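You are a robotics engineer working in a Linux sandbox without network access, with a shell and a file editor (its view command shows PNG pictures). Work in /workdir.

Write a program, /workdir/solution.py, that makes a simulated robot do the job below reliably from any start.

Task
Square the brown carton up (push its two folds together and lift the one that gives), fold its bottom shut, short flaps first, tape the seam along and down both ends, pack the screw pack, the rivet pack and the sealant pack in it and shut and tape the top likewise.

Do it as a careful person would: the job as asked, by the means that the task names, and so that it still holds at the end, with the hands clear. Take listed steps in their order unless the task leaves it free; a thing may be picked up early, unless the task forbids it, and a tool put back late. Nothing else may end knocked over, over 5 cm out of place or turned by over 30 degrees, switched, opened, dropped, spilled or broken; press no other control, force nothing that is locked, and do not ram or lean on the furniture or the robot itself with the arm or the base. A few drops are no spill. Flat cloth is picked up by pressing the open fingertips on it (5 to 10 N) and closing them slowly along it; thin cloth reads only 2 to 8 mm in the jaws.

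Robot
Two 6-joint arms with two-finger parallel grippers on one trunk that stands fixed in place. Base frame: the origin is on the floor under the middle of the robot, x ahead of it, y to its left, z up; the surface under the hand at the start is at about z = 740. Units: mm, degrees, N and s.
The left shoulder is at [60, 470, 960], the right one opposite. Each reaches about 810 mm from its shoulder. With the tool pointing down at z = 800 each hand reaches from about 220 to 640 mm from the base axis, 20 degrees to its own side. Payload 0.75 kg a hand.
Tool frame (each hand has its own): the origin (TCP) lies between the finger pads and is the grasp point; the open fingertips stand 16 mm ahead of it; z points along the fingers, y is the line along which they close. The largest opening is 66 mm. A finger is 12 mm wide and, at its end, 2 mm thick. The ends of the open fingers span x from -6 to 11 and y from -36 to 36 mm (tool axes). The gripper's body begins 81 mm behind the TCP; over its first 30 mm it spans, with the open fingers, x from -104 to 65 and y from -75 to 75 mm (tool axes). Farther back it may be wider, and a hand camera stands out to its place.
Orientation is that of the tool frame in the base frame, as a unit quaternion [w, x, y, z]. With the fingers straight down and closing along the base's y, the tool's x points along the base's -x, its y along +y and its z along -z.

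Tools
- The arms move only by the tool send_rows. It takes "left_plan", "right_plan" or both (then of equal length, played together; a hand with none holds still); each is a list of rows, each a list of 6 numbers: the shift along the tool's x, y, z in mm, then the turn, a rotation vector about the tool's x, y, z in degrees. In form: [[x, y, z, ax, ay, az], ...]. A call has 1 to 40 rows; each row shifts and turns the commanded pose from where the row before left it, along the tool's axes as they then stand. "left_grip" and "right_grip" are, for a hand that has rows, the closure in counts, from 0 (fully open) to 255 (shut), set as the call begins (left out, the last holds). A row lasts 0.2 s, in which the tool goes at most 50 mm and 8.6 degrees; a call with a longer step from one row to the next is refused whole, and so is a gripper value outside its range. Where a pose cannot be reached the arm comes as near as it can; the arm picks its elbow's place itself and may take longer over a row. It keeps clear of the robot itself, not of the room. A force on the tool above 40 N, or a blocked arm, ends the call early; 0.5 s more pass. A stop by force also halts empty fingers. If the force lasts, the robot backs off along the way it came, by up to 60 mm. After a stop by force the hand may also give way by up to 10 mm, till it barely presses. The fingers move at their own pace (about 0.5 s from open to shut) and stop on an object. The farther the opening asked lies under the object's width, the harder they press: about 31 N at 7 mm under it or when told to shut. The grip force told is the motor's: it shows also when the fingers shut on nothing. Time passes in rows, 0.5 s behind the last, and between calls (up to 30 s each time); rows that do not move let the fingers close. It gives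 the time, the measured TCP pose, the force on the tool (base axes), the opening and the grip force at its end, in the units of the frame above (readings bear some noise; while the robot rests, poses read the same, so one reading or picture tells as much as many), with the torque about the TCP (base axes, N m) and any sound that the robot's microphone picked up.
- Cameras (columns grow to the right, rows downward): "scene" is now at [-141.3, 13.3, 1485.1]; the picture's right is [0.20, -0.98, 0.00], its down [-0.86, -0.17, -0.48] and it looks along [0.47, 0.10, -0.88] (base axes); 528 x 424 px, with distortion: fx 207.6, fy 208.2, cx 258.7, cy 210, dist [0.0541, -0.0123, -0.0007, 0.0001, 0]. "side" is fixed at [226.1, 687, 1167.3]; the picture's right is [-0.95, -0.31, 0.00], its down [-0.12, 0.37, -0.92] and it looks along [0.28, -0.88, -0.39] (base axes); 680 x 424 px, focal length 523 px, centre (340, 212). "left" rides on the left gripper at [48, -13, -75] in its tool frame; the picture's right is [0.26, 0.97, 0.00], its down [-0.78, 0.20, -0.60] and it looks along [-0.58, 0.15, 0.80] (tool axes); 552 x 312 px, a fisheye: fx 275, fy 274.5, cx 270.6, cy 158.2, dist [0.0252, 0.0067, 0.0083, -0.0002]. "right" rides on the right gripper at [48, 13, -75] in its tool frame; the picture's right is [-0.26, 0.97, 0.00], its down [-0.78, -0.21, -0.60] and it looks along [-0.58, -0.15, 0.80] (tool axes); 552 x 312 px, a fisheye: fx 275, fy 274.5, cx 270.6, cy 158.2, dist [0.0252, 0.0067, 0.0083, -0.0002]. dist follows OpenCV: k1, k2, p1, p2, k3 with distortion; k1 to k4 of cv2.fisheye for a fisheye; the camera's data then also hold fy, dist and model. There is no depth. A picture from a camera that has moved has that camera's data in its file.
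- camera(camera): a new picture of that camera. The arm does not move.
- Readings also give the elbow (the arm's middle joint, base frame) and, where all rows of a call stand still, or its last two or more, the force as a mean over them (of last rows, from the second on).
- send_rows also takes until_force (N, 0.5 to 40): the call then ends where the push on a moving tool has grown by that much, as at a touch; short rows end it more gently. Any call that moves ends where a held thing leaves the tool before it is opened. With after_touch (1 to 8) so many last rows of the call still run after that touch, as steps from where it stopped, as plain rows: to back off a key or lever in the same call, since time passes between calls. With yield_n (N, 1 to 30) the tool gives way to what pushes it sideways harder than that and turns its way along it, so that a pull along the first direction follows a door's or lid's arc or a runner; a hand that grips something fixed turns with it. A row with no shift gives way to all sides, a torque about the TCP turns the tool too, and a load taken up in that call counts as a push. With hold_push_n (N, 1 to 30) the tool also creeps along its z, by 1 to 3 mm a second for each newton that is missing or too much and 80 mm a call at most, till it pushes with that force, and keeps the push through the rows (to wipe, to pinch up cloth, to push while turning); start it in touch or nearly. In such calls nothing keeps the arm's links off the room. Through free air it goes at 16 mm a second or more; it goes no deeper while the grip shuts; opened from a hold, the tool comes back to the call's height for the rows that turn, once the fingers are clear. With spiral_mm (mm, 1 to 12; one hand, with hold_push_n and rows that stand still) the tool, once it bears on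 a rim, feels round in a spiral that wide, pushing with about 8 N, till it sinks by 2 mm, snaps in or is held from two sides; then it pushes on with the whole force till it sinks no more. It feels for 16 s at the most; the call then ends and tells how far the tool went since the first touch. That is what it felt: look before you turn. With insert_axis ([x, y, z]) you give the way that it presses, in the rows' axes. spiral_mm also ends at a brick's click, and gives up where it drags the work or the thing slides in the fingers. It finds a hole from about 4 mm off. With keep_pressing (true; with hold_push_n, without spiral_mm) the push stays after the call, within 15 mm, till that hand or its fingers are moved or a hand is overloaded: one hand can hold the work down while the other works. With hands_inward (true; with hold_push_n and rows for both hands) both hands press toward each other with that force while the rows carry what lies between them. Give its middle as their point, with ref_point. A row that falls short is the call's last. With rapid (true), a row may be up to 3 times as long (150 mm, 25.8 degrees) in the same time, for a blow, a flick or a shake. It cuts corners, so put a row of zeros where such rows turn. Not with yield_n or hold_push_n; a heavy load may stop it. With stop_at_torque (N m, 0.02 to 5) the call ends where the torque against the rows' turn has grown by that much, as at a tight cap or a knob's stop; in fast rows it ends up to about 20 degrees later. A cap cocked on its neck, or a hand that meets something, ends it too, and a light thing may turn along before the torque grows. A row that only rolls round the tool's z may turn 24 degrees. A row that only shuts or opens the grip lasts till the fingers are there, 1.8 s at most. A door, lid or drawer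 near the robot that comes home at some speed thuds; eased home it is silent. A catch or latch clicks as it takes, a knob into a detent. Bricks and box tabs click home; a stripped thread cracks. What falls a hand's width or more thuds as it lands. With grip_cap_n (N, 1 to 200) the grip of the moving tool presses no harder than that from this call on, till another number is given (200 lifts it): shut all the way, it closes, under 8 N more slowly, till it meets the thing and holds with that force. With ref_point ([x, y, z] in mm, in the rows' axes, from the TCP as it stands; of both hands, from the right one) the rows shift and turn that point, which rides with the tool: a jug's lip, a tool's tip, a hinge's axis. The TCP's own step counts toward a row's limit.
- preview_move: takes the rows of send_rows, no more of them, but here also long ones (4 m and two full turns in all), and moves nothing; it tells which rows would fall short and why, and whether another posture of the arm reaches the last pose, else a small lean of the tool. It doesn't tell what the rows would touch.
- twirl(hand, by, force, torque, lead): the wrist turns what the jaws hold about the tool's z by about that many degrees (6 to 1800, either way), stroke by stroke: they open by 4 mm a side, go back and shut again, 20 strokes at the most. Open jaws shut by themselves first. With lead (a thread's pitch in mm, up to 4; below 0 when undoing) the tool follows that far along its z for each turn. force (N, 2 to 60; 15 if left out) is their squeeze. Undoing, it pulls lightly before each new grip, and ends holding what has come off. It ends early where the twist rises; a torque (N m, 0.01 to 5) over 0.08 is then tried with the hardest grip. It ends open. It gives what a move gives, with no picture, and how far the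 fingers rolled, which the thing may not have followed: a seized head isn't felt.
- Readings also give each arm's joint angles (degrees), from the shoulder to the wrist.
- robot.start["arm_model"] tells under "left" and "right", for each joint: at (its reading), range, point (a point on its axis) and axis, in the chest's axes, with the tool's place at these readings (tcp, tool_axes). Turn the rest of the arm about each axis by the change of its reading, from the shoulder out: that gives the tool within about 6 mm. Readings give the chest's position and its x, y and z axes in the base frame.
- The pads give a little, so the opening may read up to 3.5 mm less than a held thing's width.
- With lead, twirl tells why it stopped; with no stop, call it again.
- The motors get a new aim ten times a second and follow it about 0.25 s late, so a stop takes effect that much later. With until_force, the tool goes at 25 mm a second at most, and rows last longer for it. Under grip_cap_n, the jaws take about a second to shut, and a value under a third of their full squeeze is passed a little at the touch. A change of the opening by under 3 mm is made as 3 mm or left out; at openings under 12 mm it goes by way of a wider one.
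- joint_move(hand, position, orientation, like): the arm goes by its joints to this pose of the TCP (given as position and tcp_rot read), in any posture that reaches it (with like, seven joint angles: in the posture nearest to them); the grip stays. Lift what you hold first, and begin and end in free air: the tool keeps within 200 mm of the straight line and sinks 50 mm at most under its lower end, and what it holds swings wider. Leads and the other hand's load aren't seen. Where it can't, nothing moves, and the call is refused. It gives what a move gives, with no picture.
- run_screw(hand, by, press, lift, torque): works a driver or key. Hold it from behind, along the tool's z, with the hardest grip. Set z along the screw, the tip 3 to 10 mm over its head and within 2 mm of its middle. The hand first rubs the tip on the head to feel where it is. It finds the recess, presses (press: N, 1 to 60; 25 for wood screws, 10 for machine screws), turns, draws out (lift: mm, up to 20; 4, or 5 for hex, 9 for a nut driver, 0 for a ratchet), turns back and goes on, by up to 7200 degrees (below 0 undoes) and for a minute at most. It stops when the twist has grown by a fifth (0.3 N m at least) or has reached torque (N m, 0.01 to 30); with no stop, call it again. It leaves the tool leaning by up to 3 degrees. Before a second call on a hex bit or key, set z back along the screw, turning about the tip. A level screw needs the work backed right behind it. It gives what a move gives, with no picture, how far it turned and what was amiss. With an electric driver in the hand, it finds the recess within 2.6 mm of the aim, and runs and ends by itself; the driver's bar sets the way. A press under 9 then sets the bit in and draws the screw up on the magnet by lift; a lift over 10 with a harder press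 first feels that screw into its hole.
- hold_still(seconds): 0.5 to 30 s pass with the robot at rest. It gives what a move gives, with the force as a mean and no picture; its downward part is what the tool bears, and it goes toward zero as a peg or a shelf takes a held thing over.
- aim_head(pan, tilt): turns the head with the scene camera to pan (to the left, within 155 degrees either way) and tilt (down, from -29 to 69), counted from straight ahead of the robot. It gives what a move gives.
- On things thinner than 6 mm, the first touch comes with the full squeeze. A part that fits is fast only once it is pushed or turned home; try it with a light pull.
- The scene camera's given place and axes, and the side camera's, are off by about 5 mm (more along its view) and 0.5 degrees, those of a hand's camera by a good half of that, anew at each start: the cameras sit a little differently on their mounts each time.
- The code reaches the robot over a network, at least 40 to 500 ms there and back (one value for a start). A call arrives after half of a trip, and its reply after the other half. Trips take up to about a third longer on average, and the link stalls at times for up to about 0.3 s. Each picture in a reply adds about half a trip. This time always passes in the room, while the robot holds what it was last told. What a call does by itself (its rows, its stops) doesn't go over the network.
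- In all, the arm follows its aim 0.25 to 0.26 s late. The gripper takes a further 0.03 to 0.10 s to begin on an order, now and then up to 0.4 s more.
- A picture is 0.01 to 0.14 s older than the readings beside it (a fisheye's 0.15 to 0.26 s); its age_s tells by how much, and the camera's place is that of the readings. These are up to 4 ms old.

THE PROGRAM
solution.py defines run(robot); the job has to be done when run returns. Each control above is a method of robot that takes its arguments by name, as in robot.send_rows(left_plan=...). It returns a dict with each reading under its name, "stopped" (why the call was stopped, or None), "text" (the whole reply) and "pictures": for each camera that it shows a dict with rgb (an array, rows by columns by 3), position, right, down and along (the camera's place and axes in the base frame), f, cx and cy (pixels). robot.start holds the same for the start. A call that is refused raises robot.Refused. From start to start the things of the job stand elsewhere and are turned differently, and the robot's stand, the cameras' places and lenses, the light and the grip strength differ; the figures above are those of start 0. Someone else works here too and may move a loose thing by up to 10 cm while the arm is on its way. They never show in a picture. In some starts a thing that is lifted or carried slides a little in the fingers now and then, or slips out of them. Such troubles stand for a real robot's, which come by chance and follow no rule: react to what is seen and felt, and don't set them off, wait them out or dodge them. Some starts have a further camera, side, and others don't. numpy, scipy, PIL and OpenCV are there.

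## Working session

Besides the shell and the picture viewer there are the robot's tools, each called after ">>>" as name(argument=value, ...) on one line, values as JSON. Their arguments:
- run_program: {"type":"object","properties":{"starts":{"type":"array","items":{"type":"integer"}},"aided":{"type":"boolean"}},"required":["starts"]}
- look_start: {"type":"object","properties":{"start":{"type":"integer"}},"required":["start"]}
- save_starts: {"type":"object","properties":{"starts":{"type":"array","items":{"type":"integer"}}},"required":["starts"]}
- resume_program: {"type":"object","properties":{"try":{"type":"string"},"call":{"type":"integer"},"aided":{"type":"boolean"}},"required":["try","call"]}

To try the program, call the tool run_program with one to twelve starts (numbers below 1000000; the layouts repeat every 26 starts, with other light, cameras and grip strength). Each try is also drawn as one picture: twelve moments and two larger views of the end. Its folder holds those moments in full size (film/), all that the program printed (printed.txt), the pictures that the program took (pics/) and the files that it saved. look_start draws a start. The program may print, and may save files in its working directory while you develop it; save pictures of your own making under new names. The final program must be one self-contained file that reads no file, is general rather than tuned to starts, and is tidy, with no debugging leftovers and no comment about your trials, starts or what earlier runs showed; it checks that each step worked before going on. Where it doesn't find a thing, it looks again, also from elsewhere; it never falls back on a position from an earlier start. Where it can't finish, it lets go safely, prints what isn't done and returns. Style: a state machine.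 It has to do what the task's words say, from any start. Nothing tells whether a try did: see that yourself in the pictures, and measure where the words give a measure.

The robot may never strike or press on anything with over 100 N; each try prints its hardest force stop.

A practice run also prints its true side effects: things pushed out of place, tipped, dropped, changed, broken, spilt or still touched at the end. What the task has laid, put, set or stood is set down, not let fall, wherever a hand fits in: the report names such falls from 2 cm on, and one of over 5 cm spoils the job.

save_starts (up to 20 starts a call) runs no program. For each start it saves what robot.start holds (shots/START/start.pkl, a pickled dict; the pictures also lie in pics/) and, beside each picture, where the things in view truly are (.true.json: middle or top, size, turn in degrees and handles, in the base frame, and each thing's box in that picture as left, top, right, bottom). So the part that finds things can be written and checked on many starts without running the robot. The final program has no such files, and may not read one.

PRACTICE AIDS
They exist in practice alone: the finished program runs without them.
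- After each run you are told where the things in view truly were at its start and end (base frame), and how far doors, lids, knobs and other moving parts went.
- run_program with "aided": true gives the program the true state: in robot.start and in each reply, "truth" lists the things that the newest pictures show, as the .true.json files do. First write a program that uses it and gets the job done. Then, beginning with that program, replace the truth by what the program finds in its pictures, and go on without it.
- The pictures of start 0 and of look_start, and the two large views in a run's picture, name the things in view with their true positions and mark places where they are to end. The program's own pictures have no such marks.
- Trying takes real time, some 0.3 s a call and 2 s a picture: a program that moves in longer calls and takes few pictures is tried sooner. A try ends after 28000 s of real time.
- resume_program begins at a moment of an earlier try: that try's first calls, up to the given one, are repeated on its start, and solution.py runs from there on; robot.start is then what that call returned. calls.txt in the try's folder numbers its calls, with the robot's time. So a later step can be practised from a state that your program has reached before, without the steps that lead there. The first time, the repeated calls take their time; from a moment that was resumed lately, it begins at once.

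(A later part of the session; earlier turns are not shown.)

```bash
cd /workdir && ls && wc -l src/*.py && cat src/ORDER && cat solution.py && cat lg.sh
```

```text
brief.py
dry.py
ed.py
exp
jerr.py
last.sh
lg.sh
mont.py
pics
runs
shots
solution.py
src
src_bak7
src_bak8
start0
summ.py
touch.py
v
whole.py
  162 src/arms.py
  138 src/base.py
  178 src/calib.py
  112 src/fit.py
  113 src/flaps.py
  312 src/job.py
   97 src/senses.py
  110 src/shapes.py
   84 src/view.py
 1306 total
base arms view shapes calib fit flaps senses job
import sys; sys.path.insert(0,'/workdir/exp')
from aid import *
def run(robot):
    j=begin(robot)
    play(j,'survey')
#!/bin/bash
# lg.sh RUN from-pattern [to-pattern]: part of a run's log
sed -n "/$2/,/${3:-^NEVER}/p" $(ls -d /workdir/runs/$1*/ | tail -1)log.txt | sed 's/ *\[gun[^]]*t0\]//; s/^  */ /; s/== checkpoint/==/' | grep -v "^ truth@[0-9]*:$" | cut -c1-${W:-200}
```

```bash
cd /workdir && cat src/base.py src/arms.py
```

```text
import functools
import itertools

import numpy as np
import cv2
from scipy.optimize import least_squares
from scipy.spatial.transform import Rotation

X, Y, Z = np.eye(3)
HANDS = ("left", "right")


def vec(*a):
    return np.array(a, float)


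def unit(v):
    v = np.asarray(v, float)
    return v / np.linalg.norm(v)


def turn(axis, degrees):
    x, y, z = unit(axis)
    K = np.array([[0, -z, y], [z, 0, -x], [-y, x, 0]])
    return np.eye(3) + sind(degrees) * K + (1 - cosd(degrees)) * (K @ K)


def rotvec(R):
    return np.degrees(Rotation.from_matrix(R).as_rotvec())


def from_rotvec(w):
    return Rotation.from_rotvec(np.radians(w)).as_matrix()


def wrap(a, period=360.0):
    return (a + period / 2) % period - period / 2


def sind(a):
    return np.sin(np.radians(a))


def cosd(a):
    return np.cos(np.radians(a))


def heading(v):
    return np.degrees(np.arctan2(v[1], v[0]))


def axes(z, x=None, y=None):
    """Orientation with the given z axis and its x (or y) axis as near as can be to the one given."""
    z = unit(z)
    y = unit(np.cross(z, x)) if y is None else unit(np.asarray(y) - z * (z @ np.asarray(y)))
    return np.column_stack([np.cross(y, z), y, z])


class Pose:
    wrench = np.zeros(6)

    def __init__(self, p=(0, 0, 0), R=None):
        self.p = np.array(p, float)
        self.R = np.eye(3) if R is None else np.array(R, float)

    def __matmul__(self, other):
        if isinstance(other, Pose):
            return Pose(self.p + self.R @ other.p, self.R @ other.R)
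        return np.asarray(other, float) @ self.R.T + self.p

    def __add__(self, shift):
        return Pose(self.p + shift, self.R)

    def inv(self):
        return Pose(-self.R.T @ self.p, self.R.T)

    def toward(self, other, share):
        return Pose(self.p + share * (other.p - self.p), self.R @ from_rotvec(share * rotvec(self.R.T @ other.R)))

    def about(self, point, axis, degrees):
        T = turn(axis, degrees)
        return Pose(point + T @ (self.p - point), T @ self.R)

    def back(self, mm):
        return Pose(self.p - mm * self.R[:, 2], self.R)

    def pushing(self, force, point=None):
        """The same pose, with the tool exerting a further force there (at a point; by default at the TCP)."""
        pose, lever = Pose(self.p, self.R), (np.zeros(3) if point is None else point - self.p) / 1000
        pose.wrench = self.wrench + np.r_[force, np.cross(lever, force)]
        return pose


# ---------------------------------------------------------------- arm geometry

UPPER_ARM, UPPER_BEND, FOREARM, WRIST_TO_TCP = 305.9, 11.31, 300.0, 199.8
JOINT_LOW = vec(-175, -104, 2, -175, -105, -175)
JOINT_HIGH = vec(175, 70, 178, 175, 126, 175)
SHOULDER = {"left": vec(60, 470, 960), "right": vec(60, -470, 960)}
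MIRROR = {"left": vec(-1, 1, 1, -1, 1, -1), "right": np.ones(6)}


def arm_points(hand, q):
    """Elbow, wrist and tool pose for six joint angles."""
    q = q * MIRROR[hand]
    R = turn(Z, q[0]) @ turn(Y, q[1])
    elbow = SHOULDER[hand] + R @ turn(Y, UPPER_BEND) @ Z * UPPER_ARM
    R = R @ turn(Y, q[2])
    wrist = elbow + R[:, 2] * FOREARM
    R = R @ turn(Z, q[3]) @ turn(Y, q[4]) @ turn(Z, q[5])
    return elbow, wrist, Pose(wrist + R[:, 2] * WRIST_TO_TCP, R)


def joint_torques(hand, q, wrench):
    """Joint torques (N m) with which the tool exerts a force and a moment about its TCP."""
    elbow, wrist, tool = arm_points(hand, q)
    side, forearm = turn(Z, q[0] * MIRROR[hand][0]) @ Y, unit(wrist - elbow)
    lines = np.array([Z, side, side, forearm, turn(forearm, q[3] * MIRROR[hand][3]) @ side, tool.R[:, 2]])
    levers = (tool.p - np.array([SHOULDER[hand], SHOULDER[hand], elbow, wrist, wrist, wrist])) / 1000
    return MIRROR[hand] * (lines * (np.cross(levers, wrench[:3]) + wrench[3:])).sum(1)


def postures(hand, pose):
    """Both wrist postures that put the tool at a pose; none if it is out of reach."""
    w = pose.p - pose.R[:, 2] * WRIST_TO_TCP - SHOULDER[hand]
    d = np.linalg.norm(w)
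    if not 40 < d < UPPER_ARM + FOREARM:
        return []
    q1 = heading(w)
    at_shoulder = np.degrees(np.arccos((UPPER_ARM ** 2 + d * d - FOREARM ** 2) / (2 * UPPER_ARM * d)))
    at_elbow = np.degrees(np.arccos((d * d - UPPER_ARM ** 2 - FOREARM ** 2) / (2 * UPPER_ARM * FOREARM)))
    q2 = np.degrees(np.arctan2(np.hypot(w[0], w[1]), w[2])) - at_shoulder - UPPER_BEND
    q3 = at_elbow + UPPER_BEND
    M = (turn(Z, q1) @ turn(Y, q2 + q3)).T @ pose.R
    q5 = np.degrees(np.arccos(np.clip(M[2, 2], -1, 1)))
    q4, q6 = heading(M[:, 2]), heading((-M[2, 0], M[2, 1]))
    return [vec(q1, q2, q3, q4, q5, q6) * MIRROR[hand],
            vec(q1, q2, q3, wrap(q4 + 180), -q5, wrap(q6 + 180)) * MIRROR[hand]]
# ---------------------------------------------------------------- moving the arms

OPEN, SHUT = 66.0, 0.0
PARK = vec(0, -15, 85, 0, 95, 0)
FINGERTIP = vec(3, 0, 16)
STIFFNESS = vec(1.4, 4.2, 3.5, 1.15, 2.6, 0.5)      # N m for each degree that a joint gives way
FRICTION = vec(0.25, 0.7, 0.55, 0.25, 0.3, 0.4)     # degrees by which a joint trails its command
MOST_TRIM = vec(4, 2, 2, 3, 2, 3)


class Trouble(Exception):
    """A step cannot be done as planned."""


def tip_at(point, R):
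    """Tool pose that puts the middle between the fingertips at a point."""
    return Pose(np.asarray(point, float) - R @ FINGERTIP, R)


def sag(hand, q):
    """Degrees by which the joints give way under the part of the arm's weight that the motors do not make up for."""
    elbow, wrist, tool = arm_points(hand, q)
    return (joint_torques(hand, q, tool.pushing(3 * Z).pushing(4 * Z, wrist).wrench)
            + joint_torques(hand, q, tool.pushing(5 * Z, elbow).wrench) * (0, 1, 0, 0, 0, 0)) / STIFFNESS


class Arms:
    """Moves the tools to true poses: the joints' zero errors, friction and give are made up for in the commands."""

    def __init__(self, robot):
        self.robot = robot
        self.zero, self.give, self.drift = ({h: np.zeros(6) for h in HANDS} for _ in range(3))
        self.friction = {h: FRICTION for h in HANDS}
        self.read(robot.start)
        self.command, self.goal, self.unsettled = dict(self.reading), {h: self.joints(h) for h in HANDS}, set(HANDS)

    def read(self, reply):
        self.reading = {h: Pose(reply[h + "_position"], Rotation.from_quat(np.roll(reply[h + "_tcp_rot"], -1)).as_matrix())
                        for h in HANDS}
        self.angles = {h: np.delete(np.array(reply[h + "_joint angles"], float), 2) for h in HANDS}
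        self.force = {h: np.array(reply[h + "_contact_force"], float) for h in HANDS}
        self.width = {h: reply[h + "_gripper_width"] for h in HANDS}
        self.heard = " ".join(line for line in reply.get("text", "").splitlines() if "heard" in line)

    def joints(self, hand):
        """The true joint angles."""
        q = self.angles[hand]
        options = postures(hand, self.reading[hand]) or [q]
        return min((q + wrap(o - q) for o in options), key=lambda o: np.abs(o - q).sum()) + self.zero[hand]

    def at(self, hand):
        return arm_points(hand, self.joints(hand))[2]

    def aim(self, hand):
        return arm_points(hand, self.goal[hand])[2]

    def solve(self, hand, pose, near, margin=2.0):
        """The joint angles within their ranges that reach a pose and are nearest to `near`; None if there are none."""
        options = [wrap(q - self.zero[hand]) for q in postures(hand, pose)]
        options = [q + self.zero[hand] for q in options if (q > JOINT_LOW + margin).all() and (q < JOINT_HIGH - margin).all()]
        return min(options, key=lambda q: np.abs(q - near).sum(), default=None)

    def posture(self, hand, pose, near=PARK):
        q = self.solve(hand, pose, near)
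        if q is None:
            raise Trouble(f"the {hand} hand cannot get to {pose.p.round()}")
        return q

    def leg(self, now, goals, step, swing):
        """Joint angles, row by row, that take the hands to their next waypoints together.

        A pose is approached along a straight line, a set of joint angles by turning the joints evenly."""
        count = 1
        while True:
            rows, worst = {}, 0.0
            for h, goal in goals.items():
                rows[h], q = [], now[h]
                begin = before = arm_points(h, q)[2]
                for share in np.arange(1, count + 1) / count:
                    if isinstance(goal, Pose):
                        pose = begin.toward(goal, share)
                        after = self.solve(h, pose, q)
                        if after is None or count > 60 and np.abs(after - q).max() > 60:
                            raise Trouble(f"the {h} hand cannot get to {goal.p.round()}")
                    else:
                        after = now[h] + share * (goal - now[h])
                        pose = arm_points(h, after)[2]
                    worst = max(worst, np.linalg.norm(pose.p - before.p) / step, np.abs(after - q).max() / 15,
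                                np.linalg.norm(rotvec(before.R.T @ pose.R)) / swing)
                    rows[h].append(after)
                    q, before = after, pose
            if worst <= 1.02:
                return rows
            count = int(np.ceil(count * worst))

    def plan(self, paths, step, swing, trim):
        """The poses to command, row by row, for the hands' waypoints; and the goal, give and drift at their end."""
        now, give, drift = ({h: state[h] for h in paths} for state in (self.goal, self.give, self.drift))
        lines = {h: [self.command[h]] for h in paths}
        for k in range(max(map(len, paths.values()), default=0)):
            goals = {h: path[min(k, len(path) - 1)] for h, path in paths.items()}
            for h, rows in self.leg(now, goals, step, swing).items():
                wanted = joint_torques(h, rows[-1], getattr(goals[h], "wrench", Pose.wrench)) / STIFFNESS + trim.get(h, 0)
                for share, q in zip(np.arange(1, len(rows) + 1) / len(rows), rows):
                    now[h], drift[h] = q, np.clip(drift[h] + (q - now[h]), -1, 1)
                    q = q + give[h] + share * (wanted - give[h]) + drift[h] * self.friction[h] + sag(h, q) - self.zero[h]
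                    q[2] = max(q[2], UPPER_BEND + 6)
                    lines[h].append(arm_points(h, np.clip(q, JOINT_LOW + 0.5, JOINT_HIGH - 0.5))[2])
                give[h] = wanted
        return lines, (now, give, drift)

    def move(self, step=35.0, swing=7.0, grip=None, wait=0, options=None, trim=None, **paths):
        """Sends the hands along their waypoints; `grip` gives openings in mm. False if the move was cut short."""
        lines, ends = self.plan({h: p if isinstance(p, list) else [p] for h, p in paths.items()}, step, swing, trim or {})
        rows = {h: [] for h in {*paths, *(grip or {})}}
        for k in range(max(map(len, lines.values()), default=1) - 1):
            steps = {h: lines[h][k].inv() @ lines[h][k + 1] if h in lines else Pose() for h in rows}
            count = 1 + int(max(max(np.linalg.norm(s.p) / min(2 * step + 5, 49), np.linalg.norm(rotvec(s.R)) / 8.5) for s in steps.values()))
            for h, whole in steps.items():
                parts = [Pose().toward(whole, i / count).inv() @ Pose().toward(whole, (i + 1) / count) for i in range(count)]
                rows[h] += [[*part.p.tolist(), *rotvec(part.R).tolist()] for part in parts]
        rows = {h: r + [[0.0] * 6] * max(wait, not r) for h, r in rows.items()}
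        arguments = {**(options or {}), **{h + "_grip": int(round(255 * (1 - w / OPEN))) for h, w in (grip or {}).items()}}
        heard = ""
        for first in range(0, max(map(len, rows.values())), 40):
            reply = self.robot.send_rows(**arguments, **{h + "_plan": r[first:first + 40] for h, r in rows.items()})
            self.read(reply)
            self.heard = heard = heard + self.heard
            if reply["stopped"] or "out of reach" in reply["text"]:
                for h in HANDS:
                    if h in rows or h in str(reply["stopped"]):
                        self.command[h], self.goal[h], self.give[h] = self.reading[h], self.joints(h), np.zeros(6)
                self.unsettled = set(HANDS)
                return False
        for state, end in zip((self.goal, self.give, self.drift, self.command), (*ends, {h: line[-1] for h, line in lines.items()})):
            state.update(end)
        return True

    def go(self, *limits, **more):
        if not self.move(*limits, **more):
            raise Trouble("an arm was stopped on its way")

    def steer(self, **paths):
        """Takes the hands through close waypoints, one call each: by what they have fallen short is added to the next command."""
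        trim = {h: np.zeros(6) for h in paths}
        for k in range(max(map(len, paths.values()))):
            trim = {h: np.clip(t + self.goal[h] - self.joints(h), -MOST_TRIM, MOST_TRIM) for h, t in trim.items()}
            if not self.move(step=12, swing=5, trim=trim, **{h: path[min(k, len(path) - 1)] for h, path in paths.items()}):
                return False
        return True

    def settle(self, *hands):
        """In free air: comes up to the present aim from both sides, to learn the friction and what a stop has left in the command."""
        aims, errors = {h: self.goal[h] for h in hands if h in self.unsettled}, []
        for side in (1, -1) if aims else ():
            self.move(step=20, swing=4, **{h: [q + side * vec(2, -3, 3, 3, 3, 3), q] for h, q in aims.items()})
            errors.append({h: self.joints(h) - q for h, q in aims.items()})
        for h, q in aims.items():
            commanded = q + self.drift[h] * self.friction[h] + sag(h, q) - self.zero[h]
            self.command[h] = arm_points(h, commanded + (errors[0][h] + errors[1][h]) / 2)[2]
            self.friction[h] = np.clip(self.friction[h] + 0.35 * self.drift[h] * (errors[0][h] - errors[1][h]), 0, 2 * FRICTION)
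            self.unsettled.discard(h)
```

```bash
cd /workdir && cat src/view.py src/shapes.py src/senses.py
```

```text
# ---------------------------------------------------------------- cameras

def without_cast(rgb):
    """A picture with its nearly grey parts made grey."""
    tints = (rgb / rgb.mean(2, keepdims=True))[(np.ptp(np.log(rgb), axis=2) < 0.22) & (rgb.mean(2) > 40)]
    return rgb / np.median(tints, axis=0) if len(tints) else rgb


class View:
    """A picture with the camera that took it."""

    def __init__(self, picture):
        self.rgb = np.asarray(picture["rgb"], np.uint8)
        R = np.column_stack([picture["right"], picture["down"], picture["along"]])
        self.pose = Pose(picture["position"], Rotation.from_matrix(R).as_matrix())
        self.focal = vec(picture["f"], picture.get("fy", picture["f"]))
        self.centre = vec(picture["cx"], picture["cy"])
        self.fisheye = picture.get("model") == "fisheye"
        self.dist = np.array(list(picture.get("dist", [])) + [0.0] * 5)[:5]
        self.smooth = without_cast(cv2.GaussianBlur(self.rgb.astype(np.float32), (0, 0), 0.7) + 4)
        logs = np.log(self.smooth)
        self.red, self.yellow = logs[..., 0] - logs[..., 1], logs[..., 1] - logs[..., 2]
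        self.brown, self.off_brown = 0.55 * self.red + 0.83 * self.yellow, 0.83 * self.red - 0.55 * self.yellow
        self.light = self.smooth.max(2) / np.float32(np.percentile(self.smooth, 85))
        self.hues = np.dstack([3 * np.diff(self.smooth), self.smooth.mean(2)]) / self.smooth.mean()
        self.card = (ramp(self.brown, 0.21, 0.29) * ramp(self.brown, 0.66, 0.58) * ramp(np.abs(self.off_brown), 0.08, 0.05)
                     * ramp(self.light, 0.15, 0.25))
        self.dark = cv2.morphologyEx(((self.light < 0.55) & (self.brown < 0.25)).astype(np.float32), cv2.MORPH_OPEN,
                                     np.ones((5, 5)))
        self.hidden = np.zeros(self.light.shape, np.float32)

    def project(self, points):
        c = (np.asarray(points, float) - self.pose.p) @ self.pose.R
        k = self.dist
        if self.fisheye:
            r = np.maximum(np.hypot(c[..., 0], c[..., 1]), 1e-9)
            t = np.arctan2(r, c[..., 2])
            s = t * (1 + k[0] * t ** 2 + k[1] * t ** 4 + k[2] * t ** 6 + k[3] * t ** 8) / r
            return c[..., :2] * s[..., None] * self.focal + self.centre
        depth = np.maximum(c[..., 2], 1e-3)
        x, y = c[..., 0] / depth, c[..., 1] / depth
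        r2 = np.minimum(x * x + y * y, 4.0)
        s = 1 + k[0] * r2 + k[1] * r2 ** 2 + k[4] * r2 ** 3
        u = x * s + 2 * k[2] * x * y + k[3] * (r2 + 2 * x * x)
        v = y * s + k[2] * (r2 + 2 * y * y) + 2 * k[3] * x * y
        return np.stack([u, v], -1) * self.focal + self.centre

    def scale(self, point):
        """Pixels per millimetre at a point."""
        offset = point - self.pose.p
        return self.focal[0] / (np.linalg.norm(offset) if self.fisheye else max(offset @ self.pose.R[:, 2], 50))

    def hide(self, balls):
        """Marks the pixels that the robot's own parts, given as balls, may hide."""
        for centre, radius in balls:
            cv2.circle(self.hidden, self.project(centre).round().astype(int).tolist(), int(radius * self.scale(centre) + 1), 1, -1)

    def rays(self, pixels):
        pixels = np.asarray(pixels, float)
        K = np.array([[self.focal[0], 0, self.centre[0]], [0, self.focal[1], self.centre[1]], [0, 0, 1]])
        flat = pixels.reshape(-1, 1, 2)
        n = cv2.fisheye.undistortPoints(flat, K, self.dist[:4]) if self.fisheye else cv2.undistortPoints(flat, K, self.dist)
        d = np.concatenate([n.reshape(-1, 2), np.ones((len(flat), 1))], 1) @ self.pose.R.T
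        return (d / np.linalg.norm(d, axis=1, keepdims=True)).reshape(pixels.shape[:-1] + (3,))

    def at_height(self, pixels, z):
        d = self.rays(pixels)
        return self.pose.p + d * ((z - self.pose.p[2]) / d[..., 2])[..., None]

    def ground_map(self, image, pose, half, cell):
        """An image of this view laid out on the x-y plane of a pose: rows along x, columns along y."""
        x, y = np.meshgrid(*(np.arange(-h, h + cell / 2, cell) for h in half), indexing="ij")
        return sample(image, self.project(pose @ np.stack([x, y, 0 * x], -1)))


def sample(image, pixels, outside=0):
    pixels = np.asarray(pixels, np.float32)
    grid = pixels if pixels.ndim == 3 else pixels[None]
    values = cv2.remap(image, grid[..., 0], grid[..., 1], cv2.INTER_LINEAR, borderValue=outside)
    return values if pixels.ndim == 3 else values[0]


def ramp(value, zero, one):
    return np.clip((value - zero) / (one - zero), 0, 1)
# ---------------------------------------------------------------- shapes of things

BENCH, TABLE = 740.0, 833.0             # heights of the work bench and of the robot's own table
BOARD, FLAP = 3.6, 86.0
END, SIDE, RIM = 121.8, 86.8, 46.8      # from the carton's middle to its end walls, long walls and short flaps' creases
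LEFT, RIGHT, NEAR, FAR = range(4)
PACKS = {"screw pack": vec(50, 26, 20), "rivet pack": vec(35, 24, 18), "sealant pack": vec(67.5, 20, 17)}
GUN = "tape gun"
CORNERS = np.array(list(itertools.product((-1, 1), repeat=3)), float)


def on_bench(x, y, yaw):
    return Pose((x, y, BENCH), turn(Z, yaw))


def yaw_of(pose):
    return heading(pose.R[:, 0])


class Block:
    """A box, given by the pose of its middle and its half sizes."""

    def __init__(self, pose, half):
        self.pose, self.half = pose, np.asarray(half, float)

    def corners(self):
        return self.pose @ (CORNERS * self.half)

    def footprint(self):
        """Points all over its middle plane."""
        x, y = np.meshgrid(*(np.linspace(-h, h, 2 + int(h / 10)) for h in self.half[:2]))
        return self.pose @ np.stack([x.ravel(), y.ravel(), 0 * x.ravel()], 1)

    def distance(self, points):
        d = np.abs((points - self.pose.p) @ self.pose.R) - self.half
        return (np.linalg.norm(np.maximum(d, 0), axis=-1) + np.minimum(d.max(-1), 0)).min()


ROBOT_TABLE = Block(Pose((-300, 0, TABLE - 100)), (500, 900, 100))


def clearance(points, blocks):
    return min((block.distance(points) for block in blocks), default=np.inf)


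def pack_block(name, pose):
    return Block(pose + PACKS[name][2] * Z, PACKS[name])


def flat_block(pose):
    return Block(pose @ Pose((86, 0, 10)), (208, 137, 10))


def gun_blocks(pose):
    return [Block(pose @ Pose(middle), half) for middle, half in
            (((37, 9, 0), (50, 52, 29)), ((-85, -18, 0), (70, 12, 29)), ((115, -35, 0), (40, 30, 29)))]


@functools.cache
def hand_points(opening):
    """Points on the surface of a gripper, in its tool frame."""
    g = opening / 2
    parts = [[(16, -2, 10, s * g, s * (g + 2)), (-21, -14, 17, s * (g + 4), s * (g + 16)), (-72, -24, 26, s * (g + 8), s * (g + 36))]
             for s in (-1, 1)]
    parts += [[(-77, -30, 30, -62, 62), (-98, -32, 32, -62, 62)], [(-70, 36, 62, -24, 24), (-95, 36, 65, -24, 24)],
              [(-96, -104, -65, -21, 21), (-136, -110, -36, -21, 21)], [(-98, -36, 22, -25, 25), (-160, -28, 28, -28, 28), (-220, -28, 28, -28, 28)]]
    slices = [np.add(a, f * np.subtract(b, a)) for part in parts for a, b in zip(part, part[1:]) for f in np.linspace(0, 1, 4)]
    return np.array([(x, y, z) for z, x0, x1, y0, y1 in slices for x in np.linspace(x0, x1, 3) for y in np.linspace(y0, y1, 2 + int(abs(y1 - y0) / 40))])


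def arm_balls(hand, q, opening):
    """Centres and radii of balls that cover an arm."""
    elbow, wrist, tool = arm_points(hand, q)
    links = [*np.linspace(SHOULDER[hand] - 110 * Z, SHOULDER[hand], 4), *np.linspace(SHOULDER[hand], elbow, 10), *np.linspace(elbow, wrist, 10), tool.back(150).p]
    return [(p, 50) for p in links] + [(p, 14) for p in tool @ hand_points(round(opening))]


class Carton:
    """The opened carton. Its frame lies amid the walls: x along the long ones, y across them, z toward the `upper` flaps.

    `corner` is the angle between the near and the left wall. Flaps are listed left, right, near, far; 90 is shut."""

    def __init__(self, place, lying=0, corner=90.0, upper=(0, 0, 0, 0), lower=0.0):
        self.place, self.lying, self.corner, self.upper, self.lower = place, lying, corner, np.array(upper, float), lower

    def but(self, **changes):
        return Carton(**{**vars(self), **changes})

    def pose(self):
        if self.lying:
            return self.place @ Pose((0, 0, BOARD + (SIDE - BOARD / 2) * sind(self.corner)), turn(X, 90))
        return self.place + (RIM + BOARD + max(FLAP * cosd(self.lower), BOARD / 2)) * Z

    def top(self):
        return self.pose() + RIM * Z

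    def across(self):
        return vec(cosd(self.corner), sind(self.corner), 0)

    def panels(self):
        """The four walls, each followed by its upper and its lower flap."""
        pose, across, panels = self.pose(), self.across(), []
        for k, (middle, along) in enumerate(((-120 * X, across), (120 * X, -across), (-85 * across, -X), (85 * across, X))):
            out, length, crease = np.cross(Z, along), (85, 120)[k // 2], RIM + BOARD * (k // 2)
            wall = pose @ Pose(middle + out * BOARD / 2, np.column_stack([along, out, Z]))
            panels.append(Block(wall, (length + BOARD / 2, BOARD / 2, crease)))
            for s, angle in ((1, self.upper[k]), (-1, self.lower)):
                flap = wall @ Pose((0, 0, s * crease), turn(X, s * angle)) @ Pose((0, 0, s * FLAP / 2))
                panels.append(Block(flap, (length - 3, BOARD / 2, FLAP / 2)))
        return panels
# ---------------------------------------------------------------- knowing where things are

def in_clear_view(pixels):
    """Which pixels of a hand camera's picture lie beside the fingers."""
    u, v = pixels[..., 0], pixels[..., 1]
    return (np.abs(u - 275) < 265) & (v > 8) & (v < 304) & ((v < 80) | (np.abs(u - 272) < 60 + 0.2 * v))


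class Senses:
    def __init__(self, robot):
        self.robot = robot
        self.arms = Arms(robot)
        self.mount, self.scene_error = dict(MOUNT), np.zeros(6)
        self.flat, self.carton, self.things = None, None, {}

    def look(self, camera):
        if camera != "scene":
            self.arms.read(self.robot.hold_still(seconds=0.5))
        arms, view = self.arms, View(self.robot.camera(camera=camera)["pictures"][camera])
        if camera == "scene":
            view.pose = nudge(view.pose, self.scene_error)
            view.hide(ball for h in HANDS for ball in arm_balls(h, arms.joints(h), arms.width[h]))
        else:
            view.pose = arms.at(camera) @ self.mount[camera]
            view.hidden[:] = ~in_clear_view(np.dstack(np.indices(view.hidden.shape)[::-1]))
        return view

    def park(self, *hands):
        self.arms.move(step=42, **{h: PARK for h in hands})
        self.arms.settle(*hands)

    def survey(self):
        self.robot.aim_head(pan=-20, tilt=50)
        self.park(*HANDS)
        self.flat = search_flat(self.look("scene"))
        return self.calibrate

    def see_flat(self):
        self.flat = search_flat(self.look("scene"))
        return self.flat

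    def see(self, *names):
        """Finds packs or the gun, wherever they lie."""
        view = self.look("scene")
        for name in names:
            places = [on_bench(440, -580, 0) + 29 * Z] if name == GUN else [on_bench(420, 100, 0), Pose((60, 0, TABLE))]
            pose, share = max((find_thing(view, name, place, 200 if place.p[0] > 200 else 130, range(-90, 90, 12)) for place in places), key=lambda found: found[1])
            if share < 0.6:
                raise Trouble(f"the {name} is not to be seen")
            self.things[name] = pose

    def see_closely(self, name, hand):
        """Whether a thing still lies under the hand that is about to take it."""
        pose, share = find_thing(self.look(hand), name, self.things[name], 40, range(-12, 13, 6))
        if share > 0.5:
            self.things[name] = pose
        return share > 0.5

    def see_carton(self, corners=(0,), **expected):
        view, guess = self.look("scene"), self.carton.but(**expected)
        for reach, yaws in ((40, (-4, 0, 4)), (130, range(-24, 25, 6))):
            carton, share = find_carton(view, guess, reach, yaws, corners)
            if share > 0.65:
                self.carton = carton
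                return carton
        raise Trouble("the carton is not as it should be")

    def viewpoints(self, hand):
        """Joint angles from which a hand's camera sees the flat carton, each as unlike the ones before as can be."""
        view, middle = View(self.robot.start["pictures"][hand]), self.flat @ FLAT_MIDDLE
        found, random = [], np.random.default_rng(0)
        for *eye, roll, nod in random.uniform((220, -560, 1020, 0, 4), (520, 160, 1180, 360, 18), (1500, 5)):
            tool = Pose(eye, axes(middle - eye, x=turn(Z, roll) @ X)) @ MOUNT[hand].inv()
            tool = tool.about(vec(*eye), tool.R[:, 1], -nod)
            q = self.arms.solve(hand, tool, PARK, margin=12)
            if q is None or q[4] < 25 or abs(q[3]) > 70 or abs(q[5]) > 120 or tool.p[0] > 520:
                continue
            view.pose = tool @ MOUNT[hand]
            seen = in_clear_view(view.project(self.flat @ FLAT_TOP.points)).mean()
            found.append((np.linalg.norm(middle - eye) / 600 - seen, q))
        found, chosen = [q for _, q in sorted(found, key=lambda f: f[0])[:60]], []
        while found and len(chosen) < 9:
            chosen.append(max(found, key=lambda q: min((np.abs((q - c) * (2, 1, 1, 1, 1, 0.5)).sum() for c in chosen), default=0)))
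        return sorted(chosen[:6], key=lambda q: q[5]) + chosen[6:]

    def calibrate(self):
        fit = Calibration(self.look("scene"), self.flat)
        for hand in HANDS:
            for q in self.viewpoints(hand):
                self.arms.move(step=45, **{hand: q})
                fit.add(hand, self.arms.joints(hand), self.look(hand))
                if sum(shot[0] == hand for shot in fit.shots) == 6:
                    break
            self.park(hand)
        log(np.array(fit.solve()), fit.zero, fit.flat.p)
        self.arms.zero, self.mount, self.scene_error, self.flat = fit.zero, fit.mount, fit.scene_error, fit.flat
        return self.clear_bench
```

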